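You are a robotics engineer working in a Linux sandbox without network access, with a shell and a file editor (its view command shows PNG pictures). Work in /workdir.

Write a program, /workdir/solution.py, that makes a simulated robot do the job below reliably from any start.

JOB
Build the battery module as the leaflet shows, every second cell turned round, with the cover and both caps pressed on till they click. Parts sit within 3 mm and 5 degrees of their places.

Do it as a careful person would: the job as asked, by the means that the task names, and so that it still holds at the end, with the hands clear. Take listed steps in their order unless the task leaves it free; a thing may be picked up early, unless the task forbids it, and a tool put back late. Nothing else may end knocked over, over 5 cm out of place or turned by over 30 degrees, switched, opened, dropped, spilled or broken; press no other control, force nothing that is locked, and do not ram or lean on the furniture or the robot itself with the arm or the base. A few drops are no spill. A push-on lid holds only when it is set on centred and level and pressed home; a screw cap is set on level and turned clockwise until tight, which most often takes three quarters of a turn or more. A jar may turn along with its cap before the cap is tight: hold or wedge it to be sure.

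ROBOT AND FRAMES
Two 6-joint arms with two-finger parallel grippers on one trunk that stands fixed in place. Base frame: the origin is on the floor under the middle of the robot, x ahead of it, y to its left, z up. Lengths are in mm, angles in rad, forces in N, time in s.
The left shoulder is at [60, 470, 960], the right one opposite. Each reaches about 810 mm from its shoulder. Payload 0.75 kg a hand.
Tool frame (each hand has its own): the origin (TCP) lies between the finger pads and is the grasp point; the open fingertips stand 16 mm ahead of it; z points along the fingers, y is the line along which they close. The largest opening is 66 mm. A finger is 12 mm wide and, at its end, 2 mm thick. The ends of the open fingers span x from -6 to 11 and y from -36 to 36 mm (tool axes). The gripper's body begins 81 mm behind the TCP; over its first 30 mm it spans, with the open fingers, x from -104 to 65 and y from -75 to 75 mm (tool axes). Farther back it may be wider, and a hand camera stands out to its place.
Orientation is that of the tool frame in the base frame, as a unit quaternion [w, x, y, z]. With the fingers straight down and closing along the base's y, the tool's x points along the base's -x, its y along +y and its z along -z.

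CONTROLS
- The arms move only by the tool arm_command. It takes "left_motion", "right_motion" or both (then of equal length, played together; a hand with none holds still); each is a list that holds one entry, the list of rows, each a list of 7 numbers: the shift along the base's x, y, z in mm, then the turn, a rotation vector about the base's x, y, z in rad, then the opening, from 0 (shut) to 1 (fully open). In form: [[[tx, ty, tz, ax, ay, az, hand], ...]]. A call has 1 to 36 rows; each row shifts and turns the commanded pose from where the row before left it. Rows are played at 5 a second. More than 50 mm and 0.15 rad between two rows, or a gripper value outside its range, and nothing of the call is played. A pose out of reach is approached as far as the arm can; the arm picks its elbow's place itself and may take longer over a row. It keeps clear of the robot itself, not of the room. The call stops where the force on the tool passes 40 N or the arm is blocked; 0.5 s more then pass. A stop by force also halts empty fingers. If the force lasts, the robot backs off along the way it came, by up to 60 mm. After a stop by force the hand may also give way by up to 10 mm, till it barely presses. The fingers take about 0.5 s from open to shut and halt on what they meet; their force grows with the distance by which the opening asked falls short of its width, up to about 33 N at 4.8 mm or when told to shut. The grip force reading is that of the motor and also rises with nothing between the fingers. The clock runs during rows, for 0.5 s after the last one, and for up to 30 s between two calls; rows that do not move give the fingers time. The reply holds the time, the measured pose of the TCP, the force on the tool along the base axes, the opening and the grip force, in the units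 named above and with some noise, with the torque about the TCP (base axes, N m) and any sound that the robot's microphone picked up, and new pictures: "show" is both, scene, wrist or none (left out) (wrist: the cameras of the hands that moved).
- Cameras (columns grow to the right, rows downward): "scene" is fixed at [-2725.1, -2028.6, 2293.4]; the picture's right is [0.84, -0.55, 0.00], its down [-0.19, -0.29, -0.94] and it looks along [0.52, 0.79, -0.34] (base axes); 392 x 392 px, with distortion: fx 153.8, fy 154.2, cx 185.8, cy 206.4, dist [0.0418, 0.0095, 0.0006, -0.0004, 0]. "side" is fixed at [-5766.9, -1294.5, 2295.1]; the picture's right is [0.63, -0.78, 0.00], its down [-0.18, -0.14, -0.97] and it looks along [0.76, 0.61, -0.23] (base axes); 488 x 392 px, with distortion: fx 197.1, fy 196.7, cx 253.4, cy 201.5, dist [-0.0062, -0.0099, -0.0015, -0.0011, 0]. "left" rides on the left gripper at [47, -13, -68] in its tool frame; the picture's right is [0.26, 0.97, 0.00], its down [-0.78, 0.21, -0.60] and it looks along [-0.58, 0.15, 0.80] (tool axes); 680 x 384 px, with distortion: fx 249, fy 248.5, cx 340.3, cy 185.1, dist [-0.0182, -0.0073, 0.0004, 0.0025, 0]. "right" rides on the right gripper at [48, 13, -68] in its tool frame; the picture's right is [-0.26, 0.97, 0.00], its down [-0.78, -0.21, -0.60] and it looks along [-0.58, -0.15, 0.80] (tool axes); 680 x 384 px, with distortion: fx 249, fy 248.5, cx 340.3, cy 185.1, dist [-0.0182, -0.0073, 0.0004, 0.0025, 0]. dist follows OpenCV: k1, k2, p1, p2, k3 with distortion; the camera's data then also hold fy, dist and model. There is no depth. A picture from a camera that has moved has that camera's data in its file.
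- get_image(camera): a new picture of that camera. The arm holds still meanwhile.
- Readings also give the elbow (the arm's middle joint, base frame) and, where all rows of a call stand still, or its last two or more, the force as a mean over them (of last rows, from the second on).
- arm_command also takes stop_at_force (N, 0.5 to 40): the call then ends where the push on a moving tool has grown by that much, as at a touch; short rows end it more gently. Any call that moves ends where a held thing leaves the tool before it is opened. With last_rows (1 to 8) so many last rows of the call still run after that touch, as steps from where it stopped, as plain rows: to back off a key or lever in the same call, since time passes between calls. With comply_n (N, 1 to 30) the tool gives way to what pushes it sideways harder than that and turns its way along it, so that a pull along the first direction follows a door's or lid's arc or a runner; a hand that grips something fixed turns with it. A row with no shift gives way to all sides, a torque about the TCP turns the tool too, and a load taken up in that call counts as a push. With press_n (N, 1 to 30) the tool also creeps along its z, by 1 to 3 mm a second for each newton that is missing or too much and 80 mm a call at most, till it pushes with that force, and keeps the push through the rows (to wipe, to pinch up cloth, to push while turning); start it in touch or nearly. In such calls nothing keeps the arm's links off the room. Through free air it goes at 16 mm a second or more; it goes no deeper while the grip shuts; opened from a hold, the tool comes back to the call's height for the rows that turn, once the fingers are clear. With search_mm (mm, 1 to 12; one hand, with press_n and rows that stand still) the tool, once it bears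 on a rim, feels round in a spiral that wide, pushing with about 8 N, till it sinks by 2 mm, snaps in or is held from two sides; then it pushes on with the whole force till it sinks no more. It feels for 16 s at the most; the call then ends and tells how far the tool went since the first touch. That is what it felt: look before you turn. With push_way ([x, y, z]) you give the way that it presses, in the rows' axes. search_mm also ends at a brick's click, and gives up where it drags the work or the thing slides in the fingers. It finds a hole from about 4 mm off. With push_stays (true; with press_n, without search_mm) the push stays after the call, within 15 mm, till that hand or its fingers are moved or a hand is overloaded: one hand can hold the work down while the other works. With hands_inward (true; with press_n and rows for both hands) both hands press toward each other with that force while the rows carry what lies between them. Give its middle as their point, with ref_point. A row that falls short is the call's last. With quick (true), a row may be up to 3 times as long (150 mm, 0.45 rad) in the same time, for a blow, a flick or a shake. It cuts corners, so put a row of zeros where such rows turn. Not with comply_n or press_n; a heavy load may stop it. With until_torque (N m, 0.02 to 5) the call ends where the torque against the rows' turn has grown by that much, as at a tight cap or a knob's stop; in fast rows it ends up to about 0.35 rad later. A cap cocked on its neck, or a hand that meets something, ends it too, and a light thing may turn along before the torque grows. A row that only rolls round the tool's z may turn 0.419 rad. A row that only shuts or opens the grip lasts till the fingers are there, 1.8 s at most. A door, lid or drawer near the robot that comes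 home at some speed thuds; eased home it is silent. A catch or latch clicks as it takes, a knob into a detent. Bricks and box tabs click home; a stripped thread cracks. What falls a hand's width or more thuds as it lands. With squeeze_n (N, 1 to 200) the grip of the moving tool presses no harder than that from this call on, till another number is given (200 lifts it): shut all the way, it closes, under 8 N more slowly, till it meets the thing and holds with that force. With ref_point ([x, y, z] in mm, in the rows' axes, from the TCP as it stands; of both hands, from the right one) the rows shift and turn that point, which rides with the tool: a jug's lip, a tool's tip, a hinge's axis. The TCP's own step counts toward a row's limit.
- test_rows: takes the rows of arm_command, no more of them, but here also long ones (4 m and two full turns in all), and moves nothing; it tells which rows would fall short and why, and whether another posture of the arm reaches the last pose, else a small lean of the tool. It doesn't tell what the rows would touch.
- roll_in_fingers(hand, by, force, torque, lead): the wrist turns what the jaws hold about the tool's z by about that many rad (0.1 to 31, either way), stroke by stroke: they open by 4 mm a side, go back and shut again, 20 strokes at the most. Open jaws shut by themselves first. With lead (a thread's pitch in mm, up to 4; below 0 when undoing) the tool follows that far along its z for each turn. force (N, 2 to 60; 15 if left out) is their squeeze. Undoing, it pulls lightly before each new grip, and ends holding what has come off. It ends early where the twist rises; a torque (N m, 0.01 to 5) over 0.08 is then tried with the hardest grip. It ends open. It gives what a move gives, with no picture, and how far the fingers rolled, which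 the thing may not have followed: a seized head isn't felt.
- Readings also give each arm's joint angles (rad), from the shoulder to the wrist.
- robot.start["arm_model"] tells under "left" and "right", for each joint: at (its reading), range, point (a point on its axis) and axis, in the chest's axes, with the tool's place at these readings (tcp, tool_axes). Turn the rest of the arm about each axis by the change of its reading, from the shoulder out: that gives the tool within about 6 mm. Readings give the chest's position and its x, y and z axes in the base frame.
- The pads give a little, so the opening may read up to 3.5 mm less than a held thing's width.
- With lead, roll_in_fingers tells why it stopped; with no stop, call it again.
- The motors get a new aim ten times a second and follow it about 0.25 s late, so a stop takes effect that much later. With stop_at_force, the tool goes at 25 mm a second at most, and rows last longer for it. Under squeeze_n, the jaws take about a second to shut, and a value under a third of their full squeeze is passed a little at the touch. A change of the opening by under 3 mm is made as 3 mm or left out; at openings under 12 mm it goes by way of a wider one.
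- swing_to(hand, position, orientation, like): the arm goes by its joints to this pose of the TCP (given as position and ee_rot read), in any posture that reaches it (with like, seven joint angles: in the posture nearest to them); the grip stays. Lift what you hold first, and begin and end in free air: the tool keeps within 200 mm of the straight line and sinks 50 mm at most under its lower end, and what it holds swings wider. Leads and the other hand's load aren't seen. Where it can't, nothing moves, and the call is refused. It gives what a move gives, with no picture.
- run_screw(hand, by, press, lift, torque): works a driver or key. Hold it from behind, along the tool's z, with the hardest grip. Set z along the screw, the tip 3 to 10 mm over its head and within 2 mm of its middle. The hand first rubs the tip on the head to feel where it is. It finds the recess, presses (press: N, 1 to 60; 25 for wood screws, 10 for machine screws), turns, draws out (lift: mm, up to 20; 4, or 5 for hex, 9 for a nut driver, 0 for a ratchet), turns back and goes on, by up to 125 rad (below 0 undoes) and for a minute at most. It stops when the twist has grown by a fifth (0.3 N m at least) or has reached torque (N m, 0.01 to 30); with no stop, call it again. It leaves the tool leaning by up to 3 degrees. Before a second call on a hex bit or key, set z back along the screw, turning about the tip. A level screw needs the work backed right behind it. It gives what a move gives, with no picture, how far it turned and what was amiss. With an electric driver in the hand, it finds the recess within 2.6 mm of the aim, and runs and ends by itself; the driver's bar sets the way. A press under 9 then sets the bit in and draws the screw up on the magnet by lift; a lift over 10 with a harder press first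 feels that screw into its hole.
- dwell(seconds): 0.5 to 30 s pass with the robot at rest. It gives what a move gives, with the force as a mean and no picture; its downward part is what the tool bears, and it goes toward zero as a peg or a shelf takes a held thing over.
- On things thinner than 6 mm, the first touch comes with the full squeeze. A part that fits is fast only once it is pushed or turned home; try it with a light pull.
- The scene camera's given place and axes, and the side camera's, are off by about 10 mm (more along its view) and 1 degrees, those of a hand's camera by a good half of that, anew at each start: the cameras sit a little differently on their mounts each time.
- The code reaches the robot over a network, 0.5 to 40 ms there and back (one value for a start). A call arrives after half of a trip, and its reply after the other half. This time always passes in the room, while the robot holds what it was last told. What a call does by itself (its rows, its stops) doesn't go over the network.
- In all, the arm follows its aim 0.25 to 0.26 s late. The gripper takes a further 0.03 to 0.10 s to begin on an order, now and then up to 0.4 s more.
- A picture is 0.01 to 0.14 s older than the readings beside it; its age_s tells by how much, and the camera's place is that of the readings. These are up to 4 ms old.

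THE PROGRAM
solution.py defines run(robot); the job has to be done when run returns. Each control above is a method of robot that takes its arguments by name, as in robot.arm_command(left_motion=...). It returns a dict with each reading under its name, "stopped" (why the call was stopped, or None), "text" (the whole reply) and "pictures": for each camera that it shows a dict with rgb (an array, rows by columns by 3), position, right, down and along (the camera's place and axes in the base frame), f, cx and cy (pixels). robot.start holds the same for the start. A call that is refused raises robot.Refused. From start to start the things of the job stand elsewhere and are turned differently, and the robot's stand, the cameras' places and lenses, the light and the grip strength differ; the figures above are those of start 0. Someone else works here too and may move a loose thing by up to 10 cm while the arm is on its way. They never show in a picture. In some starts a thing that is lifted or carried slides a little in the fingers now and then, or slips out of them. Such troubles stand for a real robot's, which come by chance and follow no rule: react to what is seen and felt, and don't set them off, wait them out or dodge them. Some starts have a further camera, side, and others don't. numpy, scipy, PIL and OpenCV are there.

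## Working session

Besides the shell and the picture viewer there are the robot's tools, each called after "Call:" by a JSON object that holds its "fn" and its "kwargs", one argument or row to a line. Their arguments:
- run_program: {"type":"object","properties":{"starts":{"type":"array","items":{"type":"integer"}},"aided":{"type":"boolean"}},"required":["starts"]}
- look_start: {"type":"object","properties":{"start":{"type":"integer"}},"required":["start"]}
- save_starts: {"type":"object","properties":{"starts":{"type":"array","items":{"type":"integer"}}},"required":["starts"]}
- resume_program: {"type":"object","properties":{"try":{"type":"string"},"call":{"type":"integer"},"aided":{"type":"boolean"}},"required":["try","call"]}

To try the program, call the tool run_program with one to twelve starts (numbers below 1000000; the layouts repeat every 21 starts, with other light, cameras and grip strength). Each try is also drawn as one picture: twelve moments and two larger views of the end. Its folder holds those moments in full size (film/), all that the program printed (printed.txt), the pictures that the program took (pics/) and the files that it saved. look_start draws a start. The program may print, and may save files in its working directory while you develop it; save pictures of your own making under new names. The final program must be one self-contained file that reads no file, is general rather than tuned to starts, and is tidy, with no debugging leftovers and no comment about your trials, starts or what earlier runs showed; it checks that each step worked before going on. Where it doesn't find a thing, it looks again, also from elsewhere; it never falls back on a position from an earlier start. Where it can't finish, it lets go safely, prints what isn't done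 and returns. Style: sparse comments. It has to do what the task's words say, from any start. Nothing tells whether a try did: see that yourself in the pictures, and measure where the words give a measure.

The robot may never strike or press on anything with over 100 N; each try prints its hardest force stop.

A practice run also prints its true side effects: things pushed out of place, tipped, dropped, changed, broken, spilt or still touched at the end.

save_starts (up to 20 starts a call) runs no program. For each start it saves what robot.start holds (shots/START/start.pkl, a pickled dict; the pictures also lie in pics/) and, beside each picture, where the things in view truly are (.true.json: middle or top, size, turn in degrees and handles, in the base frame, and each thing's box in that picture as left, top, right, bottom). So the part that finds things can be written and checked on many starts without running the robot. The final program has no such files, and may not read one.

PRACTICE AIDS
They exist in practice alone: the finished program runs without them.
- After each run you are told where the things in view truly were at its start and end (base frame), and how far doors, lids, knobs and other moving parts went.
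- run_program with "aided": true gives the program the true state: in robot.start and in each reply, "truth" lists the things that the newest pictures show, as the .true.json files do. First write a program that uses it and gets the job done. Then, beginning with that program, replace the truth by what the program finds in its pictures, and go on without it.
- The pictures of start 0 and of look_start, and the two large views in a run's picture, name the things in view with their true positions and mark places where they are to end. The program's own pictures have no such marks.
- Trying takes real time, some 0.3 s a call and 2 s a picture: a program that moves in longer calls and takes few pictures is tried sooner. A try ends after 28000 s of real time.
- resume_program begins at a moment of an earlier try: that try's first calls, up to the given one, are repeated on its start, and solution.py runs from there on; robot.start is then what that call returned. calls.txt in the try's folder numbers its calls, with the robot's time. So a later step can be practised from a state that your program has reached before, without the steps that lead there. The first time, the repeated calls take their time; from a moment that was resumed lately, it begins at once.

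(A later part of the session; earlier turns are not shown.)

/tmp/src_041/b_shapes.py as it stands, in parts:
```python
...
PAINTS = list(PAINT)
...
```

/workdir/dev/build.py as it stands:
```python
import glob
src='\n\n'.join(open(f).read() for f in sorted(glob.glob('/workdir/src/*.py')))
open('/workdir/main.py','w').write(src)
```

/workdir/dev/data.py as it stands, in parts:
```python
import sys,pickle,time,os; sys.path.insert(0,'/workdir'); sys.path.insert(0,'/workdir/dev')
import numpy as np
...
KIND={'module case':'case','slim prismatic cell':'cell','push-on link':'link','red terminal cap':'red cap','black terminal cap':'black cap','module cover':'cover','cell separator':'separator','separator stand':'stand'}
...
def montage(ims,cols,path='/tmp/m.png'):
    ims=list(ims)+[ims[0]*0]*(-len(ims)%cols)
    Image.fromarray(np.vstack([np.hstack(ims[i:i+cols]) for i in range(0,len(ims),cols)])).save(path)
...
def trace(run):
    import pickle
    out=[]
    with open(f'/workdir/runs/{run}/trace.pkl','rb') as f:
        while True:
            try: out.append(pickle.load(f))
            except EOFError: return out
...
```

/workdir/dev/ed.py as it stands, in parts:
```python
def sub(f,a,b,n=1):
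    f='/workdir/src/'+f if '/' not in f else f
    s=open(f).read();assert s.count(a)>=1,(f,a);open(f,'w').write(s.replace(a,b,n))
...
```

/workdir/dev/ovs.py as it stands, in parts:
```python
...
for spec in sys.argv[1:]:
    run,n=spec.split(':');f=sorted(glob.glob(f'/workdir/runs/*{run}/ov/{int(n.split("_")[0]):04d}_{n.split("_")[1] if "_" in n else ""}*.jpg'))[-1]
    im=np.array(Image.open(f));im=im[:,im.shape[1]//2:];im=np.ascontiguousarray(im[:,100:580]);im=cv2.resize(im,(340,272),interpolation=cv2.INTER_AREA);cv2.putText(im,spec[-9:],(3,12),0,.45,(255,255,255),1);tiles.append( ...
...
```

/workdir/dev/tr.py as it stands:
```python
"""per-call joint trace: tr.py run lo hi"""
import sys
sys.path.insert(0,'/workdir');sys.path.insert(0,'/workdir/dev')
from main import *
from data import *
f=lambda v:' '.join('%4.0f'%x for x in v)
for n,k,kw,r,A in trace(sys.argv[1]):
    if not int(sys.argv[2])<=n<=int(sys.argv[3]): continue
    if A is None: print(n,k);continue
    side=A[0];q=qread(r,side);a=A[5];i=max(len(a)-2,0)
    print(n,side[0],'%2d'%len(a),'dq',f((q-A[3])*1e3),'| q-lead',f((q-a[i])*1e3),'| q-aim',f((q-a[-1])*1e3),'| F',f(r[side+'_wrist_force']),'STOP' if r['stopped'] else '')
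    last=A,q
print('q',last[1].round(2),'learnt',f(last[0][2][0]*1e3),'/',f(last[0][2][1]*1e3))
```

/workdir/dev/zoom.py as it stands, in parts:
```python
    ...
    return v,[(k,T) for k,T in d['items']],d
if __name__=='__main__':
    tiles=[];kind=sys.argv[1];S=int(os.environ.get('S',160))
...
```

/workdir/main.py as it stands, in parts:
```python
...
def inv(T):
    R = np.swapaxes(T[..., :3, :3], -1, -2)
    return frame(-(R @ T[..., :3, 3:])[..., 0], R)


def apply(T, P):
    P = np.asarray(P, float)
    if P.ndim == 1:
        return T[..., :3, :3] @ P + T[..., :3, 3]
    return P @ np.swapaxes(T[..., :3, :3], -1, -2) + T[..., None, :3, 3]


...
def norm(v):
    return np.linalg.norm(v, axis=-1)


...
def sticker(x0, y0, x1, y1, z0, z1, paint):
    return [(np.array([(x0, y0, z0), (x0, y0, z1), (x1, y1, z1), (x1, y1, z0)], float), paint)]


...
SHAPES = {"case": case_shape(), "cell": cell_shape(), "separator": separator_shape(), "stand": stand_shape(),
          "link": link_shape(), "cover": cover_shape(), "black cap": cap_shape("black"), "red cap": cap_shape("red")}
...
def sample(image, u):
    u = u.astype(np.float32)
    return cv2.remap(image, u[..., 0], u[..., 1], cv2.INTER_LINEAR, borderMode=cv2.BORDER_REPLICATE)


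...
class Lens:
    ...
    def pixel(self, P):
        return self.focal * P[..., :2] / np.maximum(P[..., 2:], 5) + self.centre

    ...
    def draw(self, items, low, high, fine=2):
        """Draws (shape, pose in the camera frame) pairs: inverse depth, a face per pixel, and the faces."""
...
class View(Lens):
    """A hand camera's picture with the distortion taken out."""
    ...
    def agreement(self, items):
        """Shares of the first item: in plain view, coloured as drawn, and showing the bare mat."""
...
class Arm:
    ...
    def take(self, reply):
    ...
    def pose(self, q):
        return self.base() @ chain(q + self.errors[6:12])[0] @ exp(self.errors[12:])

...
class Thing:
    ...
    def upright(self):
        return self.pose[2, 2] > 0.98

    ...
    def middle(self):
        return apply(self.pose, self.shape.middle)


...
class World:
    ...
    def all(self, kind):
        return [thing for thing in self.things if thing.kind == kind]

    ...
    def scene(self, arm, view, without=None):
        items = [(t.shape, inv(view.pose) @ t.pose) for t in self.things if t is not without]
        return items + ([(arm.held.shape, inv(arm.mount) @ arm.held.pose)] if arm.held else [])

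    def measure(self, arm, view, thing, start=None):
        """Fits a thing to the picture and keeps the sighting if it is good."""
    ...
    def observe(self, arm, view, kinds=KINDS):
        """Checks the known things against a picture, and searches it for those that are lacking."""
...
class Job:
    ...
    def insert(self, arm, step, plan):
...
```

```bash
cd /workdir; cat src/e_arm.py; cat src/d_search.py
```

```text
# ---------------------------------------------------------------- arms

OPEN = 66.0
STIFFNESS = np.array([43.0, 265.0, 227.0, 90.0, 75.0, 90.0])
PLAYS = np.array([(-2.5, 0, -1.5, -3, -3.8, -3), (2.5, 0, 11.5, 3, 2.5, 3)]) * 1e-3
SAG = np.array([0, 0, 1.3, 11, 15, 0]) * 1e-3  # rad for each N m of weight
JITTER = np.array([1.3, 2.2, 2.5, 5.0, 5.0, 4.0]) * 1e-3
STRENGTH, RESERVE = 17.3, 1.0  # the torque, in N m, up to which the shoulder rises readily, and what more it may
SUBSETS = [np.flatnonzero(bits) for bits in itertools.product((0, 1), repeat=6)][1:]


def stairs(before, path, dragging):
    """Postures, and whether each is a stair.

    With the arm nearly straight, the friction of shoulder and elbow turning against each other
    reads as a collision. There they take turns, the rising one first unless the table is to bear the load.
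    """
    for q in path:
        d = q - before
        if min(q[2], before[2]) < (1.2 if dragging else 0.95) and d[1] * d[2] < 0 and min(abs(d[1]), abs(d[2])) > 3e-4:
            half, waiting = before + d / 2, 1 + int((d[2] > 0) != dragging)
            half[[waiting, 3 - waiting]] = before[waiting], q[3 - waiting]
            half[4] -= (half[1] + half[2] - before[1] - before[2] - (d[1] + d[2]) / 2) * np.cos(q[3])
            yield half, True
            yield q, True
        else:
            yield q, False
        before = q


class Arm:
    """One arm: its calibration, and joint-level control that allows for sag and friction."""

    def __init__(self, robot, side):
        self.robot, self.side = robot, side
        self.errors = np.zeros(18)  # base pose, joint offsets, tool pose
        self.opening, self.strength = 1.0, STRENGTH
        self.learnt = np.zeros((2, 6))
        self.take(robot.start)
        self.aim, self.lost = self.q.copy(), True
        self.held, self.snaps = None, 0
        view = View(robot.start["pictures"][side])
        self.told_mount = inv(self.read) @ view.read
        self.mount, self.mount_match = view.find_mount(self.told_mount, self.width)

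    def take(self, reply):
        side = self.side
        q = np.array(reply[side + "_joint angles"])[[0, 1, 3, 4, 5, 6]] * SIGN[side]
        w, x, y, z = reply[side + "_ee_rot"]
        self.read = frame(reply[side + "_position"], Rotation.from_quat([x, y, z, w]).as_matrix())
        T, axes, points = chain(q)  # the tool's position is read more finely than the joints
        J = np.vstack([np.cross(axes, T[:3, 3] - points).T / 160, axes.T])
        r = np.r_[(self.read[:3, 3] - SHOULDER[side] - T[:3, 3]) / 160, rotvec(self.read[:3, :3] @ T[:3, :3].T)]
        self.q = q + np.linalg.solve(J.T @ J + np.eye(6), J.T @ r)
        self.width = reply[side + "_width"]
        self.force = np.array(reply.get(side + "_mean force", reply[side + "_wrist_force"]))
        self.reply = reply

    def call(self, control, **arguments):
        try:
            self.take(getattr(self.robot, control)(**arguments))
        except self.robot.Refused as refusal:
            raise Trouble(str(refusal)) from refusal
        self.snaps += "snap" in self.reply["text"]

    def base(self):
        return shifted(exp(self.errors[:6]), SHOULDER[self.side])

    def pose(self, q):
        return self.base() @ chain(q + self.errors[6:12])[0] @ exp(self.errors[12:])

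    def forearm(self, q):
        q = q + self.errors[6:12]
        return self.base() @ frame(chain(q)[2][..., 3, :], turn(2, q[..., 0]) @ turn(1, q[..., 1] + q[..., 2]))

    def joints(self, T):
        return inverse(inv(self.base()) @ T @ inv(exp(self.errors[12:]))) - self.errors[6:12]

    def tool(self):
        return self.pose(self.q)

    def view(self):
        view = View(self.reply["pictures"][self.side])
        view.free &= view.outside_fingers(self.mount, self.width)
        view.q = inverse(frame(self.read[:3, 3] - SHOULDER[self.side], (view.read @ inv(self.told_mount))[:3, :3]))
        return view

    def jacobian(self, q, point):
        _, axes, points = chain(q + self.errors[6:12])
        base = self.base()
        axes = axes @ base[:3, :3].T
        return np.vstack([np.cross(axes, point - apply(base, points)).T, axes.T])

    def weight(self):
        return self.held.weight if self.held else 0.0

    def overload(self, q, weight):
        """How much more torque it takes to raise the shoulder with this weight in the hand than there is."""
        return np.maximum(shoulder_torque(q, weight)[1] - self.strength, 0) * (weight > 0)

    def borne(self, q, dragging):
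        """The weight that the arm bears; when dragging, the table bears what is too much for the shoulder."""
        empty, each = shoulder_torque(q, 0)[1], shoulder_torque(q, 1)[1] - shoulder_torque(q, 0)[1]
        return np.clip((self.strength - 0.5 - empty) / each, 0, self.weight()) if dragging else self.weight()

    def lag(self, q, way, dragging=False):
        """How far each joint is off its command while it moves the given way (1, -1, or 0 for at ease)."""
        weight = self.borne(q, dragging)
        sag = self.jacobian(q, self.pose(q)[:3, 3])[2] * -1e-3 * (weight + 3) * SAG
        edges = PLAYS + sag + np.outer((-0.33, 0.33), np.abs(sag))
        edges[:, 1] = np.array(shoulder_torque(q, weight)) / STIFFNESS[1]
        forward, backward = edges + self.learnt
        return forward * (1 + way) / 2 + backward * (1 - way) / 2

    def play(self, aims, rest=1, look=False):
        """Commands these joint angles one after the other, a row each or more."""
        rows, before = [], self.aim
        for aim in aims:
            for n in itertools.count(1):
                T = chain(np.linspace(before, aim, n + 1))[0]
                steps = [np.r_[b[:3, 3] - a[:3, 3], rotvec(b[:3, :3] @ a[:3, :3].T)] for a, b in zip(T, T[1:])]
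                if all(norm(s[:3]) < 48 and norm(s[3:]) < 0.145 for s in steps):
                    break
            rows += zip(steps, np.linspace(before, aim, n + 1)[1:])
            before = aim
        rows += [(np.zeros(6), before)] * rest
        for i in range(0, len(rows), 36):
            part = rows[i:i + 36]
            motion = [[[float(v) for v in step] + [float(self.opening)] for step, _ in part]]
            show = "wrist" if look and i + 36 >= len(rows) else "none"
            TRACE["aims"] = self.side, self.weight(), self.learnt.copy(), self.q, self.aim, np.array([a for _, a in part])  # DBG
            self.call("arm_command", show=show, **{self.side + "_motion": motion})
            self.aim = part[-1][1]
            if self.reply["stopped"] or "out of reach" in self.reply["text"]:
                self.aim, self.lost = self.q - np.clip(0, self.lag(self.q, 1), self.lag(self.q, -1)), True
                return False
        return True

    def swing(self, q):
        """Goes by the joints to an absolute command."""
        aim = q - self.lag(q, 0)
        T = shifted(chain(aim)[0], SHOULDER[self.side])
        x, y, z, w = Rotation.from_matrix(T[:3, :3]).as_quat().tolist()
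        like = np.insert(aim * SIGN[self.side], 2, 0).tolist()
        self.call("swing_to", hand=self.side, position=T[:3, 3].tolist(), orientation=[w, x, y, z], like=like)
        self.aim, self.lost = aim, bool(self.reply["stopped"])

    def follow(self, path, learn=0.0, rest=0, look=False, dragging=False):
        """Runs along a list of joint angles, leading each joint by its friction, and eases off at the end."""
        if self.lost:
            with suppress(Trouble):
                self.swing(self.q)
        aims, at, last = [], self.q, np.zeros(6)
        for q, stair in stairs(self.q, np.minimum(path, HIGH), dragging):
            way = np.sign(q - at) * (np.abs(q - at) > 3e-4)
            at, last = np.where(way, q, at), np.where(way, way, last)
            lead = np.where((way == 0) & stair & [0, 1, 1, 0, 0, 0], -0.3 * last, last)
            aims += [at - self.lag(q, lead, dragging)] * (3 if stair else 1)
        aims += aims[-1:] * 2 + [at - self.lag(at, 0, dragging)]
        if np.abs(at - self.q).max() < 0.04:
            aims = np.where(last == 0, self.aim, aims)
        start = self.q
        done = self.play(aims, rest, look)
        needed = shoulder_torque(self.q, self.weight())[1]
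        if self.weight() and not dragging and self.q[1] > at[1] + 0.02 and 0 < self.strength - needed < 2:
            self.strength = max(needed - 0.6, STRENGTH - 2.5)
            dbg("weak", self.strength)  # DBG
        elif done and learn and not self.lost:
            miss = np.clip(self.q - at, -0.012, 0.012)
            change = np.where(np.abs(self.q - start) < 5e-4, miss - 1e-3 * last, learn * miss)
            for j in np.flatnonzero(last):
                self.learnt[int(last[j] < 0), j] += change[j]
            self.learnt = np.clip(self.learnt, -0.015, 0.015)
        return done

    def glide(self, legs, speed=40.0, dragging=False, **options):
        """Runs along legs of joint angles, easing into and out of each; speed is in mm a row."""
        path = []
        for leg in legs:
            change = np.diff(leg, axis=0)
            spare = np.maximum(self.strength + 1.2 - shoulder_torque(leg[1:], self.borne(leg[1:], dragging))[1], 0.8)
            steps = np.max([norm(np.diff(self.pose(leg)[:, :3, 3], axis=0)), 330 * np.abs(change).max(1),
                            -100 * speed * change[:, 1] / spare], 0)
            s = np.r_[0, np.cumsum(steps)]
            if s[-1] > 0.5:
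                u = np.linspace(0, 1, int(1.4 * s[-1] / speed) + 3)[1:]
                u = s[-1] * (0.4 * u + 0.3 - 0.3 * np.cos(np.pi * u))
                path += list(np.transpose([np.interp(u, s, q) for q in leg.T]))
        return self.follow(path or [self.q], dragging=dragging, **options)

    def dip(self, depth):
        """Lowers the hand by the shoulder alone, which keeps it from straying sideways."""
        angle = -depth / self.jacobian(self.q, self.tool()[:3, 3])[2, 1]
        return self.follow([self.q + angle * s * np.eye(6)[1] for s in (1 / 3, 2 / 3, 1)])

    def lean(self, q, tip, force):
        """Bears straight down with this force on what the tip touched in the posture q, and resists its sliding."""
        point = apply(self.pose(q), tip)
        J = self.jacobian(q, point)
        slid = np.clip((apply(self.tool(), tip) - point) * (1, 1, 0), -5, 5)
        aim = q - self.lag(q, 0) - J[2] * force * 1e-3 / STIFFNESS - np.linalg.solve(J, np.r_[1.5 * slid, 0, 0, 0]) * (force > 0)
        return self.play(np.linspace(self.aim, aim, 5)[1:], 4)

    def grip(self, width, rows=4, look=False):
        self.opening = np.clip(width / OPEN, 0, 1)
        return self.play([], rows, look)

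    def holds(self):
        return self.width > max(self.held.width - 5, 0.6)

    def error(self, goal, held):
        return log(inv(goal) @ self.tool() @ held)

    def settle(self, goal, held, tolerance, tries=10):
        """Nudges single joints till the frame held (in the tool) lies at the goal within the tolerance."""
        tolerance = np.array(tolerance, float)
        for _ in range(tries):
            e = self.error(goal, held) / tolerance
            if np.abs(e).max() < 1:
                return True
            J = np.kron(np.eye(2), goal[:3, :3].T) @ self.jacobian(self.q, goal[:3, 3]) / tolerance[:, None]
            best, weak = (e @ e, None), self.overload(self.q, self.weight()) > RESERVE
            for use in SUBSETS:
                A = J[:, use]
                step = -np.linalg.solve(A.T @ A + 300 * np.eye(len(use)), A.T @ e)
                cost = ((e + A @ step) ** 2).sum() + 0.3 * ((A * JITTER[use]) ** 2).sum() + 300 * step @ step
                step = np.bincount(use, step, 6)
                if cost < best[0] and np.abs(step).max() > 5e-4 and not (weak and step[1] < 0):
                    best = cost, step
            if best[1] is None or not self.follow([self.q + best[1]], learn=0.4):
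                break
        return np.abs(self.error(goal, held) / tolerance).max() < 1
# ---------------------------------------------------------------- searching a picture

# Per kind: how many there are, the grid step of the search, and the hues that must be near.
KINDS = {"case": (1, 7, [ORANGE]), "rack": (1, 7, [YELLOW]), "cover": (1, 7, [RED, WHITE]), "cell": (4, 5, [BLUE]),
         "separator": (3, 4, [YELLOW]), "stand": (1, 7, [ORANGE]), "link": (3, 3, [ORANGE]),
         "red cap": (1, 3, [RED]), "black cap": (1, 3, [DARK])}
SMALL = ("link", "red cap", "black cap")
HEIGHT = {"case": 8.0, "separator": 6.0}
# How a part can come to rest: turned by degrees about an axis, and so high over the table if it leans on something.
Rest = namedtuple("Rest", "axis degrees height", defaults=[None])
UPRIGHT, UPSIDE_DOWN = Rest(0, 0), Rest(0, 180)
FALLS = {"cell": [Rest(0, 90), Rest(1, 90), Rest(0, 25, 0), Rest(0, 55, 0), Rest(0, 110, 0), Rest(1, 25, 0), Rest(1, 60, 0)],
         "separator": [Rest(0, 90), Rest(0, 40, 24), Rest(0, 68, 0), Rest(0, 110, 0)], "link": [Rest(0, 90), UPSIDE_DOWN],
         "red cap": [Rest(1, 90), UPSIDE_DOWN], "black cap": [Rest(1, 90), UPSIDE_DOWN]}
AREA = np.array([(170.0, -900.0), (1000.0, 750.0)])
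BEARINGS, ELEVATIONS = 16, np.radians([30, 52, 75])


def rest_pose(kind, rest):
    """A part's pose over the table's origin."""
    if rest == UPRIGHT:
        return planar(0, 0, TABLE + HEIGHT.get(kind, 0.0))
    shape, R = SHAPES[kind], turn(rest.axis, np.radians(rest.degrees))
    return frame(np.r_[-(R @ shape.middle)[:2], TABLE + (rest.height or 0) - (shape.vertices @ R[2]).min()], R)


def at_rest(shape, pose):
    """The pose into which a part settles when it is let go on the table."""
    axis = np.abs(pose[2, :3]).argmax()
    lean = np.cross(pose[:3, axis] * np.sign(pose[2, axis]), UP)
    R = Rotation.from_rotvec(lean / np.sinc(np.arcsin(norm(lean)) / np.pi)).as_matrix() @ pose[:3, :3]
    return frame(np.r_[(apply(pose, shape.middle) - R @ shape.middle)[:2], TABLE - (shape.vertices @ R[2]).min()], R)


def underside(shape, pose):
    """How high over the table a part's lowest point is."""
    return apply(pose, shape.vertices)[:, 2].min() - TABLE


@lru_cache(None)
def templates(kind, rest):
    """For each way of looking at a part: points on it and just beside it, and the hues that suit them."""
    shape, T = SHAPES[kind], rest_pose(kind, rest)
    middle, size = apply(T, shape.middle), norm(shape.high - shape.low)
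    lens, rng = Lens(36000 / size, 36000 / size, 80, 80, 160, 160), np.random.default_rng(0)
    rim = int(np.clip(600 / size, 4, 14))
    beside = np.where(SUITS[np.unique(shape.paints[shape.paints != PAINTS.index("pit")])].max(0) > 0.5, 0.1, 0.5)
    beside[GREEN] = 1
    hidden = 0.75 * (np.arange(8) == YELLOW) * (kind == "stand")
    points, suits = [], []
    for bearing, elevation in itertools.product(np.arange(BEARINGS) * 2 * np.pi / BEARINGS, ELEVATIONS):
        R = turn(2, bearing) @ turn(1, -np.pi / 2 - elevation)
        camera = frame(middle - 300 * R[:, 2], R)
        depth, index, faces = lens.draw([(shape, inv(camera) @ T)], (0, 0), (160, 160), 1)
        paint = faces[index, 1].astype(int)
        weight = (paint > 0) / np.sqrt(np.bincount(paint.ravel())[paint] + 200)
        inside = rng.choice(paint.size, 72, p=weight.ravel() / weight.sum())
        gap = cv2.distanceTransform(np.uint8(paint == 0), cv2.DIST_L2, 3)
        outside = rng.choice(np.flatnonzero((gap > 0.6 * rim) & (gap <= rim)), 48)
        depth = np.where(paint > 0, depth, cv2.dilate(depth, np.ones((2 * rim + 3,) * 2, np.uint8)))
        order = rng.permutation(120)
        chosen = np.r_[inside, outside][order]
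        u = np.c_[chosen % 160, chosen // 160].astype(float)
        points.append(apply(camera, lens.ray(u) / depth.ravel()[chosen, None]))
        suits.append(np.vstack([SUITS[paint.ravel()[inside]], np.tile(beside, (48, 1))])[order])
    return np.float32(points), np.float32(np.maximum(suits, hidden))


def score(view, hues, kind, rest, places, count):
    """How well the hues (8: hidden) suit a part at each of these places (x, y, yaw)."""
    points, suits = templates(kind, rest)
    suits = np.dstack([suits, np.full(suits.shape[:2], 0.42, np.float32)])
    to_camera, scores = np.float32(inv(view.pose)), []
    for part in np.array_split(np.float32(places), len(places) * count // 200000 + 1):
        d = view.pose[:2, 3] - part[:, :2]
        bearing = np.rint((np.arctan2(d[:, 1], d[:, 0]) - part[:, 2]) * BEARINGS / 2 / np.pi).astype(int) % BEARINGS
        elevation = np.arctan2(view.pose[2, 3] - TABLE - 30, norm(d))
        way = bearing * len(ELEVATIONS) + np.abs(elevation[:, None] - ELEVATIONS).argmin(1)
        T = to_camera @ np.float32(frame(np.c_[part[:, :2], np.zeros(len(part))], turn(2, part[:, 2])))
        u = np.clip(np.rint(view.pixel(apply(T, points[way, :count]))), 0, view.size - 1).astype(int)
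        scores.append(suits[way[:, None], np.arange(count), hues[u[..., 1], u[..., 0]]].mean(1))
    return np.concatenate(scores)


def search(view, free, kind, rest=UPRIGHT):
    """Likely poses of a part in the free pixels, best first."""
    shape, (_, step, needed), T = SHAPES[kind], KINDS[kind], rest_pose(kind, rest)
    hues = np.where(free, view.hues, 8)
    hues[[0, -1]] = hues[:, [0, -1]] = 8
    grid = np.stack(np.meshgrid(*(np.arange(*AREA[:, k], step) for k in (0, 1)), indexing="ij"), -1)
    P = apply(inv(view.pose), np.dstack([grid, np.full(grid.shape[:2], apply(T, shape.middle)[2])]))
    u = np.clip(np.rint(view.pixel(P)), 0, view.size - 1).astype(int)
    seen = np.where((P[..., 2] > 40) & (norm(P) < 750), hues[u[..., 1], u[..., 0]], 8)
    size = norm(np.ptp(apply(T, shape.vertices), axis=0)[:2])
    seeds = cv2.dilate(np.uint8((seen != GREEN) & (seen != 8)), np.ones((3, 3), np.uint8)) > 0
    for hue in needed + [GREEN]:
        seeds &= cv2.blur(np.float32(seen == hue), (int(size / step) + 3,) * 2) > (0.1 if hue == GREEN else 0.008)
    if not seeds.any():
        return []
    turns = 1 if rest.degrees % 180 else shape.turns
    sweep = 2 * np.pi / turns if turns else 0.1
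    yaws = np.arange(-0.4, 0.41, 0.1) if kind == "case" else np.arange(0, sweep, 2.2 * step / size)
    places = np.array([np.c_[grid[seeds], np.full(seeds.sum(), yaw)] for yaw in yaws]).reshape(-1, 3)
    places = places[np.argsort(-score(view, hues, kind, rest, places, 16))[:4000]]
    scores, found = score(view, hues, kind, rest, places, 120), []
    while len(found) < 6 and scores.max() > 0.62:
        place = places[scores.argmax()]
        for scale in (0.6, 0.3):
            near = place + np.mgrid[-2:3, -2:3, -2:3].reshape(3, -1).T * scale * np.array([step, step, 1.6 * step / size])
            fine = score(view, hues, kind, rest, near, 120)
            place = near[fine.argmax()]
        found.append((fine.max(), planar(place[0], place[1], 0, place[2] * (turns > 0)) @ T))
        scores[norm(places[:, :2] - place[:2]) < max(18, 0.3 * size)] = 0
    return sorted(found, key=lambda f: -f[0])


def on_mat(view, free, shape, pose):
    """Whether the mat shows all round a small part."""
    x, y, _ = apply(pose, shape.middle)
    u = view.pixel(apply(inv(view.pose), circle(x, y, TABLE, norm(shape.high - shape.low) / 2 + 12, 40)))
    u = np.rint(u[((u > 0) & (u < view.size - 1)).all(1)]).astype(int)
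    hues = view.hues[u[:, 1], u[:, 0]][free[u[:, 1], u[:, 0]]]
    return len(hues) > 12 and (hues == GREEN).mean() > 0.68
```

```bash
cd /workdir; cat > dev/t_see.py <<'EOF'
"""replay of observe() on a saved picture: t_see.py start129:392 KIND"""
import sys;sys.path.insert(0,'/workdir/dev')
from data import *
import main
main.dbg=lambda *a:None;main.snap=lambda *a:None
def load(spec):
    run,n=spec.split(':');n=int(n);d=sorted(glob.glob(f'/workdir/runs/*{run}'))[-1]
    c=[f for f in sorted(glob.glob(d+'/ck/*.pkl')) if int(f.split('/')[-1][:4])<n][-1]
    job=pickle.load(open(c,'rb'))[1]
    for t in job.world.things: t.shape=SHAPES[t.kind]
    rec=pickle.load(open(f'{d}/ov/{n:04d}_see.pkl','rb'))
    tr=[t for t in trace(d.split('/')[-1]) if t[0]==n][-1]
    side='left' if 'left_motion' in tr[2] else 'right';arm=job.arms[side=='right']
    arm.take(dict(tr[3],pictures={side:rec['picture']}))
    return job,arm,arm.view(),rec
if __name__=='__main__':
  for spec in sys.argv[2:]:
    kind=sys.argv[1].replace('_',' ')
    job,arm,view,rec=load(spec);W=job.world;view.pose=arm.pose(view.q)@arm.mount
    print(spec)
    for t in W.all(kind):
        if not t.loose: continue
        items=[(t.shape,inv(view.pose)@t.pose)]+W.scene(arm,view,t)
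        d=norm(t.middle()-view.pose[:3,3])
        if d>250: continue
        print('  dist %.0f spotted %.0f seen %.2f agree'%(d,t.spotted,t.seen),np.array(view.agreement(items)),t.middle(),t.pose[2,:3])
        of=view.fit
        def ff(*a,**k):
            f=of(*a,**k);print('    fit',f and (round(f.match,2),f.hits,np.array(view.agreement([(t.shape,f.pose)]+items[1:]))));return f
        view.fit=ff;print('    measure',W.measure(arm,view,t));view.fit=of
    print('  truth',[(np.round(t['centre']),t.get('yaw')) for t in rec['truth'] if KIND.get(t['name'])==kind])
EOF
cd dev; python3 t_see.py cover start129:392 start129:406; python3 t_see.py cell start126:170 start126:175 start132:189 start132:193; sed -n '208,230p' ../runs/041_start129/log.txt | cut -c1-170; sed -n 259,268p ../runs/041_start127/log.txt | cut -c1-170
```

```text
start129:392
  dist 141 spotted 222 seen 0.75 agree [0.13 0.97 0.  ] [ 760.77 -409.77  765.53] [ 0. -0.  1.]
    fit (np.float64(0.82), np.int64(381), array([0.13, 0.97, 0.  ]))
    measure False
  truth [(array([ 763., -402.,  765.]), -141.0)]
start129:406
  dist 151 spotted 222 seen 2.14 agree [0.85 0.5  0.27] [ 760.8  -409.67  765.55] [ 0. -0.  1.]
    fit (np.float64(0.02), np.int64(19), array([0.85, 0.5 , 0.27]))
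    measure False
  truth [(array([ 789., -413.,  765.]), 154.0)]
start126:170
  dist 177 spotted 225 seen 1.58 agree [0.63 0.58 0.01] [371.59 194.22 754.07] [-0.  1.  0.]
    fit (np.float64(0.78), np.int64(281), array([0.63, 0.58, 0.01]))
    measure False
  truth [(array([554., -50., 808.]), -90.0), (array([554., -84., 808.]), 90.0), (array([372., 191., 754.]), 108.0), (array([ 554., -117.,  808.]), -90.0)]
start126:175
  dist 196 spotted 225 seen 2.36 agree [0.98 0.49 0.07] [371.45 194.21 754.07] [-0.  1.  0.]
    fit (np.float64(0.76), np.int64(258), array([0.98, 0.49, 0.07]))
    measure False
  truth [(array([554., -50., 808.]), -90.0), (array([554., -84., 808.]), 90.0), (array([372., 191., 754.]), 108.0), (array([ 554., -117.,  808.]), -90.0)]
start132:189
  dist 142 spotted 0 seen 0.79 agree [0.25 0.55 0.  ] [325.61 182.38 754.08] [ 0. -1. -0.]
    fit (np.float64(0.97), np.int64(277), array([0.25, 0.55, 0.  ]))
    measure False
  truth [(array([504.,   0., 808.]), -90.0), (array([504., -33., 808.]), 90.0), (array([505., -67., 808.]), -90.0), (array([321., 181., 754.]), 168.0)]
start132:193
  dist 144 spotted 0 seen 1.54 agree [0.14 0.72 0.  ] [325.96 182.81 754.09] [-0. -1.  0.]
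    fit (np.float64(0.96), np.int64(293), array([0.14, 0.75, 0.  ]))
    measure False
  truth [(array([504.,   0., 808.]), -90.0), (array([504., -33., 808.]), 90.0), (array([505., -67., 808.]), -90.0), (array([321., 181., 754.]), 168.0)]
384 width 13.40 [0.9 0.2 1.3 | -0.0 0.0 0.1]
385   # arm_command 
385 TROUBLE INJECTED: the held thing left the tool
385 DROPPED cover (761.0 -408.4 764.7)
389 hunt cover (725.0 -415.0) True
389 == cover t=1142 cpu=110 309MB
389 pick cover right (760.8 -409.8 740.0) cost 3.2 0 8 True tilt 55 14 over 0.0 q2 0.84 
394 TROUBLE the cover does not show clearly
394 == cover t=1161 cpu=111 309MB
394 pick cover right (760.8 -409.6 740.0) cost 5.5 0.45 26 True tilt 55 56 over 0.0 q2 0.92 
401 at pick [-1.0 -0.9 0.2 | -0.0 -0.2 0.2]
402 width 13.40 [-1.2 -1.2 0.3 | -0.1 -0.2 0.2]
403 TROUBLE missed the cover
403 == cover t=1190 cpu=112 309MB
403 pick cover right (760.8 -409.7 740.1) cost 5.6 0.45 26 True tilt 55 56 over 0.0 q2 0.92 
408 TROUBLE the cover does not show clearly
408 == cover t=1206 cpu=113 309MB
408 pick cover right (760.8 -409.7 740.1) cost 5.6 0.45 26 True tilt 55 56 over 0.0 q2 0.92 
412 TROUBLE the cover does not show clearly
412 == cover t=1220 cpu=115 309MB
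412 pick cover right (786.5 -420.8 740.0) cost 4.7 0.15 26 True tilt 55 14 over 0.0 q2 0.82 
414 moved
414 == cover t=1229 cpu=117 309MB
488 width 0.00 [-20.8 -5.5 64.4 | -4.1 11.1 3.7]
489 TROUBLE missed the black cap
489 == black cap t=1405 cpu=153 338MB
489 pick black cap left (652.0 449.8 740.0) cost 1.9 0 8 True tilt 45 24 over 0.0 q2 1.21 
496 TROUBLE the black cap does not show clearly
496 == black cap t=1441 cpu=156 338MB
496 pick black cap left (652.0 450.1 740.0) cost 2.0 0 8 True tilt 45 24 over 0.0 q2 1.49 
501 TROUBLE the black cap does not show clearly
501 == black cap t=1458 cpu=159 338MB
501 pick black cap left (652.3 450.2 740.0) cost 2.0 0 8 True tilt 45 24 over 0.0 q2 1.08 
```

```bash
cd /workdir/dev; sed -n 245,259p ../runs/041_start127/log.txt | cut -c1-220; cat > /tmp/h.py <<'EOF'
import sys;sys.path.insert(0,'/workdir/dev')
from t_see import *
PAL=np.uint8([(0,140,0),(0,0,255),(255,0,0),(255,140,0),(255,255,0),(0,0,0),(128,128,128),(255,255,255)])
ims=[]
for spec in sys.argv[1:]:
    job,arm,view,rec=load(spec)
    ims+=[cv2.resize(np.uint8(view.image)[::-1,::-1],(476,269)),cv2.resize((PAL[view.hues]*(0.6+0.4*view.free[...,None])).astype(np.uint8)[::-1,::-1],(476,269))]
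montage(ims,2)
EOF
python3 /tmp/h.py start126:175 start132:189 start127:494
```

```text
455   # arm_command heard: snap
455 lean 23 (-1.8 0.3 0.9) (2.2 1.4 17.4)
460 inspect 0.77 0.66 0.00 0.59 true (0.0 0.0 -0.2)
460 == black cap t=1307 cpu=144 338MB
460 pick black cap left (643.8 352.6 739.9) cost 1.9 0 8 True tilt 45 24 over 0.0 q2 1.33 
464 moved
464 == black cap t=1326 cpu=146 338MB
466 hunt black cap (640.0 355.0) True
466 pick black cap left (652.2 449.3 740.0) cost 1.9 0 8 True tilt 45 24 over 0.0 q2 1.39 
469 moved
469 == black cap t=1345 cpu=150 338MB
471 hunt black cap (650.0 460.0) True
471 pick black cap left (652.1 448.9 740.0) cost 1.9 0 8 True tilt 45 24 over 0.0 q2 1.24 
487 at pick [-20.7 -5.3 62.4 | -4.1 11.1 3.7]
488 width 0.00 [-20.8 -5.5 64.4 | -4.1 11.1 3.7]
```

View /tmp/m.png

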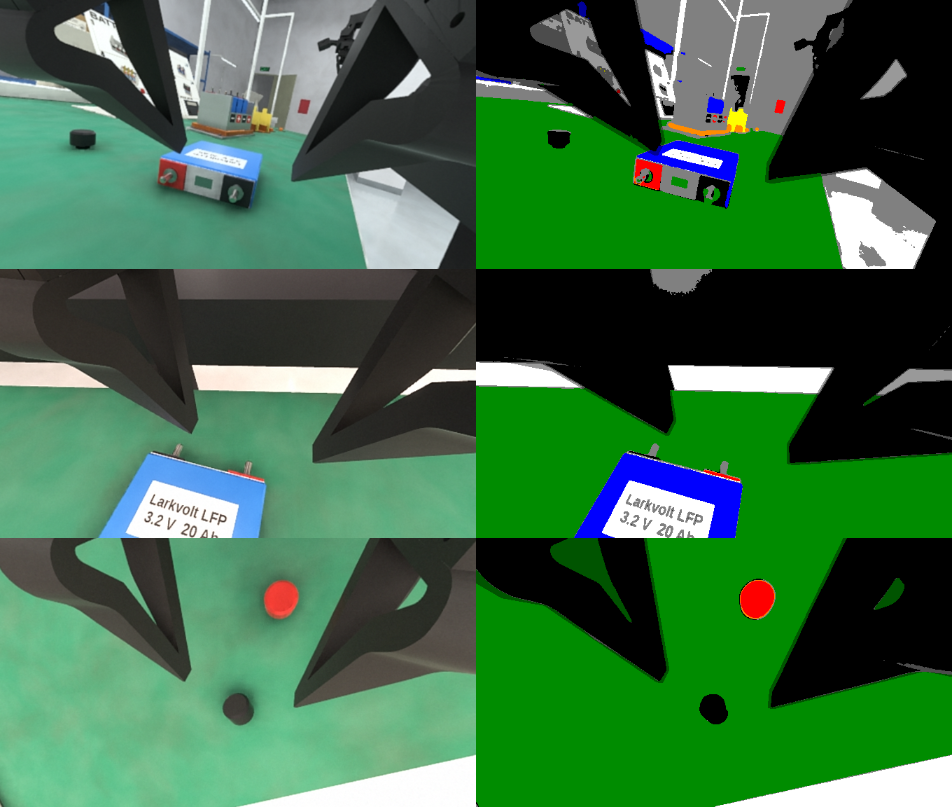

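```bash
cd /workdir/dev; cat ../src/b_shapes.py | sed -n 60,150p; python3 tr.py 041_start127 472 488 | cut -c1-200
```

```text
        self.normals = normals / norm(normals)[:, None]
        self.paints = np.array([PAINTS.index(paint) for _, paint in faces])
        self.boxes = np.array(boxes, float).reshape(-1, 3, 2)
        self.turns = turns  # how many yaws look alike; 0: all
        self.low, self.high = self.vertices.min(0), self.vertices.max(0)
        self.middle = (self.low + self.high) / 2


def case_shape():
    faces = patch(-48, 48, -66, 66, 4.2, "floor") + box(-59.2, 59.2, -99.3, 99.3, -8, 0, "case")
    boxes = [(-59, 59, -100, 100, -8, 0), (-59, 59, -82, 82, 0, 10), (-46, 46, -64, 64, 0, 23)]
    for s in (1, -1):
        end = [(72, 0), (72, 98.4), (70.4, 100), (66, 100), (63.8, 97.8), (63.8, 0)]
        faces += hull([(x, s * y, z) for x in (-49.5, 49.5) for y, z in end], "case")
        side = [(49.5, 0), (49.5, 61.2), (49.2, 61.2), (47.2, 59.2), (47.2, 0)]
        faces += hull([(s * x, y, z) for y in (-64, 64) for x, z in side], "case")
        faces += box(s * 49.5, s * 59, -81.7, 81.7, 0, 10, "wood") + box(-59, 59, s * 72, s * 81.7, 0, 10, "wood")
        boxes += [(-49.5, 49.5, s * 68 - 4, s * 68 + 4, 0, 100), (s * 48 - 1.5, s * 48 + 1.5, -64, 64, 0, 61)]
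    for y in (-PITCH, 0, PITCH):
        faces += box(-47.2, 47.2, y - 1.5, y + 1.5, 0, 23.2, "black")
    for k in range(4):
        y = (1.5 - k) * PITCH
        faces += sticker(-49.7, y - 12, -49.7, y + 12, 33.9, 56.1, "red" if k % 2 else "black")
        faces += sticker(-49.8, y - 6.5, -49.8, y + 6.5, 43.5, 46.5, "white")
        faces += sticker(-49.8, y - 1.5, -49.8, y + 1.5, 38.5, 51.5, "white") * (k % 2)
    return Shape(faces, boxes, 1)


def cell_shape():
    faces = stack([(45, 14, 0), (45, 14, 92.5), (43.5, 12.5, 94)], "blue") + box(-43.6, 43.6, -12.6, 12.6, 94, 95, "white")
    faces += patch(-8, 8, -4.5, 4.5, 95.2, "vent")
    boxes = [(-45, 45, -14, 14, 0, 96)]
    for s, paint in ((1, "red"), (-1, "black")):
        faces += box(s * 17, s * 43.1, -12.2, 12.2, 95, 96.1, paint) + lathe(s * POST, [(6.6, 96), (6.6, 98.7)], paint, 16)
        faces += [(circle(s * POST, 0, 98.8, 6.6, 16), "steel")]
        faces += lathe(s * POST, [(3.2, 98.8), (3.2, 109.5), (1.6, 110.8)], "steel", 8)
        faces += sticker(s * 30.4, s * 14.1, -s * 30.4, s * 14.1, 46.3, 77.1, "white")
        boxes.append((s * POST - 3, s * POST + 3, -3, 3, 96, 111))
    return Shape(faces, boxes, 1)


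def separator_shape():
    faces = box(-44.5, 44.5, -1.5, 1.5, 0, 74.3, "yellow")
    faces += stack([(12, 1.5, 74.3), (12, 1.5, 90.5), (9.3, 1.5, 93.2)], "yellow")
    return Shape(faces, [(-44.5, 44.5, -1.5, 1.5, 0, 74.3), (-12, 12, -1.5, 1.5, 74, 93)], 2)


def stand_shape():
    faces = box(-35, 35, -85, 85, 0, 5.8, "wood")
    for y, s in itertools.product((-60, 0, 60), (1, -1)):
        faces += box(-34.7, 34.7, y + s * 2, y + s * 9.2, 5.8, 30, "wood")
    return Shape(faces, [(-35, 35, -85, 85, 0, 30)], 2)


def link_shape():
    faces = stack([(8.1, 9, 3), (8.1, 9, 14.5), (6.6, 7.5, 16)], "orange")
    for s in (1, -1):
        faces += box(0, s * 26, -9, 9, 0, 3, "copper") + [(circle(s * PITCH / 2, 0, 3.05, 4.2, 12), "pit")]
    return Shape(faces, [(-26, 26, -9, 9, 0, 3), (-8, 8, -9, 9, 3, 16)], 2)


def cover_shape():
    faces = box(-53.5, 53.5, -76, 76, 0, 33, "cover") + patch(21.7, 44.2, -50.3, 50.3, 33.2, "white")
    faces += stack([(4, 28, 33), (7, 25, 33), (4, 28, 48), (7, 25, 48), (4, 25, 51)], "handle")
    for s, ring in ((1, "ring"), (-1, "red")):
        for radius, z, paint in ((16.5, 33.2, ring), (8.3, 33.22, "cover"), (7.1, 33.24, "hole")):
            faces.append((circle(-POST, s * 1.5 * PITCH, z, radius, 24), paint))
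    return Shape(faces, [(-53.5, 53.5, -76, 76, 0, 33), (-7, 7, -28, 28, 33, 51)], 1)


def cap_shape(paint):
    faces = lathe(0, [(11.95, 5.8), (11.95, 19.9), (10, 22)], paint, 20) + lathe(0, [(5.8, 0), (6.6, 0.6), (6.6, 5.8)], paint, 16)
    return Shape(faces, [(-10.5, 10.5, -10.5, 10.5, 0, 22)], 0)


def joined(shape, others):
    faces = [(apply(T, s.vertices[a:b]), PAINTS[paint]) for s, T in [(shape, frame())] + others
             for a, b, paint in zip(s.cuts, s.cuts[1:], s.paints)]
    return Shape(faces, shape.boxes, shape.turns)


SHAPES = {"case": case_shape(), "cell": cell_shape(), "separator": separator_shape(), "stand": stand_shape(),
          "link": link_shape(), "cover": cover_shape(), "black cap": cap_shape("black"), "red cap": cap_shape("red")}
RACK = [planar(0, y, 6) for y in (-60, 0, 60)]
SHAPES["rack"] = joined(SHAPES["stand"], [(SHAPES["separator"], T) for T in RACK])

# Edges of a finger in the tool frame, with y counted from its pad.
FINGER = np.array([[(8.87, 2.27, 16), (20.12, 26.28, -40)], [(-0.78, -0.08, 16), (8.87, -0.08, 16)],
                   [(-29.29, 7.83, -62), (-0.78, -0.12, 16)]])
KNUCKLE = np.array([(x, y, z) for y in (5, 28) for x, z in ((20, -38), (27, -44), (30, -52), (29, -62))]
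                   + [(-29, 8, -62), (-29, 20, -62)], float)
472 l 36 dq  367  189 -159 -1431  813 -1931 | q-lead    5   18    3  -42  -26  -52 | q-aim   -5   13    8    4   -4    3 | F   -6   -1    3 
473 l 20 dq  173   83  -88 -542 -696 -800 | q-lead   -8    6   14   11   -4   -2 | q-aim   -6   25   11    4  -10   -7 | F   -9   -4    0 
474 l  3 dq   -0    0   -2    2    0    1 | q-lead   -6   25    9    5  -10   -6 | q-aim   -6   25    9    5  -10   -6 | F   -5   -2   -0 
475 l  2 dq    1   -0   -0   -5    3    4 | q-lead   -6   25    9    0   -7   -3 | q-aim   -6   25    9    0   -7   -3 | F   -4   -3   -0 
476 l 36 dq  -28  292 -539  182  435   58 | q-lead   -6   25  -29    4    4  -16 | q-aim   -6   25  -29    4    4  -16 | F    4    1    4 
477 l 36 dq   -9   81 -161   32  122    6 | q-lead   -3    4   16    4   -9    2 | q-aim   -3    4   16    4   -9    2 | F    1    1    4 
478 l 11 dq  -10    7 -141   15  114   17 | q-lead   -1   11    1   -2   -1  -10 | q-aim   -3   32   -4    5    5   -5 | F   -2   -1   -0 
479 l  9 dq    1    5  -37    1  -59   -9 | q-lead   -5   15    4    6    4   -1 | q-aim   -3   37    5    6    0   -6 | F    5    1   -1 
480 l  4 dq   -0   -7   19    1  -26   14 | q-lead   -6   52   36    7  -13    8 | q-aim   -4   31   34    7  -17    8 | F   -4   -1   -4 
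481 l  9 dq   -0   -2   24   -1  -12    5 | q-lead   -4    7   37    6  -15   12 | q-aim   -4   28   38    6  -17    7 | F   13    3   -4 
482 l 16 dq    3    7    8    1   70   14 | q-lead   -5   11    6   -0   -2   -7 | q-aim   -2   33   14    7   -2   -1 | F   -2   -0   -2 
483 l  4 dq   -3  -21  -11    1  -82    8 | q-lead   -0   34   48    6  -15   17 | q-aim   -4   12   41    6  -15   11 | F   16    3   -1 
484 l  4 dq    0   13  -10   -1  -31   -4 | q-lead   -4    3   30    6  -13    7 | q-aim   -4   22   30    6  -11    7 | F  -15   -3   -0 
485 l  4 dq    0   -1   19   -1   -9    6 | q-lead   -3   -2   49    5  -20   21 | q-aim   -3   19   49    5  -20   12 | F   22    5   -4 
486 l  4 dq   -1    6  -49    1   23  -12 | q-lead   -0    0   -0    6    3    8 | q-aim   -4   23   -0    6    3   -3 | F   10    2    0 
487 l  4 dq    0    2   26   -2  -10    4 | q-lead   -4    1   26    5   -8   18 | q-aim   -4   25   26    5   -8    8 | F   18    5   -2 
488 l  6 dq    0    1   -9    1    7   -4 | q-lead   -4   26   17    6   -1    4 | q-aim   -4   26   17    6   -1    4 | F  -12   -3   -1 
q [ 0.23  1.21  0.47 -0.81  1.49 -1.22] learnt   -5   -7    3   -2   -2   -5 /   -3   -8    9    3  -13   11
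```

```bash
cd /workdir/dev; sed -n 1,58p ../src/b_shapes.py; cat > /tmp/h.py <<'EOF'
import sys;sys.path.insert(0,'/workdir/dev')
from t_see import *
for spec in ['start132:189','start126:175']:
    job,arm,view,rec=load(spec);W=job.world;view.pose=arm.pose(view.q)@arm.mount
    t=[t for t in W.all('cell') if t.loose and not t.upright()][0]
    items=[(t.shape,inv(view.pose)@t.pose)]+W.scene(arm,view,t)
    _,index,faces=view.draw(items,(0,0),view.size,1)
    own=(faces[index,0]==0)&view.free;p=faces[index,1].astype(int)
    for k in np.unique(p[own]): print(PAINTS[k],np.bincount(view.hues[own&(p==k)],minlength=8))
job,arm,view,rec=load('start127:474');W=job.world
t=W.all('black cap')[0];print(t.pose);W.observe(arm,view);print(t.pose,t in W.things)
EOF
python3 /tmp/h.py
```

```text
# ---------------------------------------------------------------- shapes of the parts

PAINT = dict(mat=(70, 145, 108), blue=(38, 105, 205), red=(215, 55, 50), black=(38, 38, 40), white=(225, 225, 225),
             vent=(105, 105, 108), steel=(140, 140, 138), case=(160, 160, 160), floor=(190, 190, 195),
             wood=(185, 105, 45), yellow=(230, 215, 95), orange=(245, 140, 55), copper=(170, 95, 48),
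             cover=(95, 98, 110), handle=(75, 78, 88), pit=(35, 60, 45), ring=(55, 55, 60), hole=(12, 12, 12))
PAINTS = list(PAINT)
PITCH, POST = 33.0, 30.0


def hull(points, paint):
    points = np.asarray(points, float)
    solid, faces, seen = ConvexHull(points), [], []
    for plane in solid.equations:
        if all(np.abs(plane - other).max() > 1e-4 for other in seen):
            seen.append(plane)
            V = points[solid.vertices]
            V = V[np.abs(V @ plane[:3] + plane[3]) < 1e-4]
            D = V - V.mean(0)
            faces.append((V[np.argsort(np.arctan2(D @ np.cross(plane[:3], D[0]), D @ D[0]))], paint))
    return faces


def corners(x0, x1, y0, y1, z0, z1):
    return np.array(list(itertools.product((x0, x1), (y0, y1), (z0, z1))), float)


def box(x0, x1, y0, y1, z0, z1, paint):
    return hull(corners(x0, x1, y0, y1, z0, z1), paint)


def stack(levels, paint):
    return hull([(a * x, b * y, z) for x, y, z in levels for a in (1, -1) for b in (1, -1)], paint)


def circle(x, y, z, r, n):
    a = np.arange(n) * 2 * np.pi / n
    return np.c_[x + r * np.cos(a), y + r * np.sin(a), np.full(n, z)]


def lathe(x, levels, paint, n):
    return hull(np.vstack([circle(x, 0, z, r, n) for r, z in levels]), paint)


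def patch(x0, x1, y0, y1, z, paint):
    return [(np.array([(x0, y0, z), (x1, y0, z), (x1, y1, z), (x0, y1, z)], float), paint)]


def sticker(x0, y0, x1, y1, z0, z1, paint):
    return [(np.array([(x0, y0, z0), (x0, y0, z1), (x1, y1, z1), (x1, y1, z0)], float), paint)]


class Shape:
    """Flat faces to draw, and boxes to keep clear of. The origin is the middle of the foot."""

    def __init__(self, faces, boxes, turns):
        self.vertices = np.vstack([V for V, _ in faces])
        self.cuts = np.cumsum([0] + [len(V) for V, _ in faces])
blue [   16 11367     0     0     0    10  1663  7948]
red [  0   0 133   5   0   0   6   0]
black [ 1  0  0  0  0 89 26  0]
white [  0   3  43   0   0   0 173 134]
steel [ 47   0   0   0   0   8 353   0]
blue [   1 3374    0    0    0    4   41 1057]
red [ 131    8    0    0    0 1106   57    0]
black [  0   0 914  49   0  34  77   0]
white [   1   60    0    0    0   11 1758   28]
vent [284   0   0   0   0   0  56   0]
steel [285   0  16   5   0 120 358   0]Traceback (most recent call last):
  File "/tmp/h.py", line 11, in <module>
    t=W.all('black cap')[0];print(t.pose);W.observe(arm,view);print(t.pose,t in W.things)
      ~~~~~~~~~~~~~~~~~~^^^
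IndexError: list index out of range
```

```bash
cd /workdir; python3 - <<'EOF'
import sys;sys.path.insert(0,'dev')
from ed import *
sub('b_shapes','sticker(s * 30.4, s * 14.1, -s * 30.4, s * 14.1, 46.3, 77.1, "white")','sticker(-s * 30.4, s * 14.1, s * 30.4, s * 14.1, 46.3, 77.1, "white")')
EOF
cat dev/ed.py; python3 dev/build.py; cat > /tmp/h.py <<'EOF'
import sys;sys.path.insert(0,'/workdir/dev')
from t_see import *
acc={1:[],-1:[]}
for f in sorted(glob.glob('/workdir/runs/041_start1[23][0-9]/ov/00*_see.pkl'))[:60]:
    r=pickle.load(open(f,'rb'));v=View(r['picture']);v.free=np.unpackbits(r['free'])[:v.free.size].reshape(v.free.shape)>0
    items=[(SHAPES[k],T) for k,T in r['items']]
    for i,(k,T) in enumerate(r['items']):
        if k!='cell' or (r['pose']@T)[2,3]>745 or (r['pose']@T)[2,2]<.98: continue
        eye=inv(T)[:3,3];s=int(np.sign(eye[1]))
        if abs(eye[1])<0.45*norm(eye) or norm(eye)>330: continue
        xs,zs=np.meshgrid(np.arange(-45,45,.5),np.arange(94,0,-.5));P=np.dstack([-s*xs,0*xs+s*14,zs])
        u=v.pixel(apply(T,P));_,index,faces=v.draw([items[i]]+items[:i]+items[i+1:],(0,0),v.size,1)
        ok=sample(np.float32((faces[index,0]==0)&v.free),u)*((u>0)&(u<v.size-1)).all(-1)
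        acc[s].append((sample(v.image,u)*ok[...,None],ok))
ims=[]
for s in acc:
    print(s,len(acc[s]));a=sum(x for x,_ in acc[s])/(sum(o for _,o in acc[s])[...,None]+1e-6)
    a=np.uint8(a);cv2.rectangle(a,(int((45-30.4)*2),int((94-77.1)*2)),(int((45+30.4)*2),int((94-46.3)*2)),(255,0,255));ims.append(cv2.resize(a,None,fx=2,fy=2))
montage(ims,2)
EOF
python3 /tmp/h.py
```

```text
def sub(f,a,b,n=1):
    f='/workdir/src/'+f if '/' not in f else f
    s=open(f).read();assert s.count(a)>=1,(f,a);open(f,'w').write(s.replace(a,b,n))
def between(f,a,b,new):
    f='/workdir/src/'+f if '/' not in f else f
    s=open(f).read();i=s.index(a);j=s.index(b,i+1) if b else len(s);open(f,'w').write(s[:i]+new+s[j:])
1 12
-1 15Traceback (most recent call last):
  File "<stdin>", line 3, in <module>
  File "/workdir/dev/ed.py", line 3, in sub
    s=open(f).read();assert s.count(a)>=1,(f,a);open(f,'w').write(s.replace(a,b,n))
      ~~~~^^^
FileNotFoundError: [Errno 2] No such file or directory: '/workdir/src/b_shapes'
```

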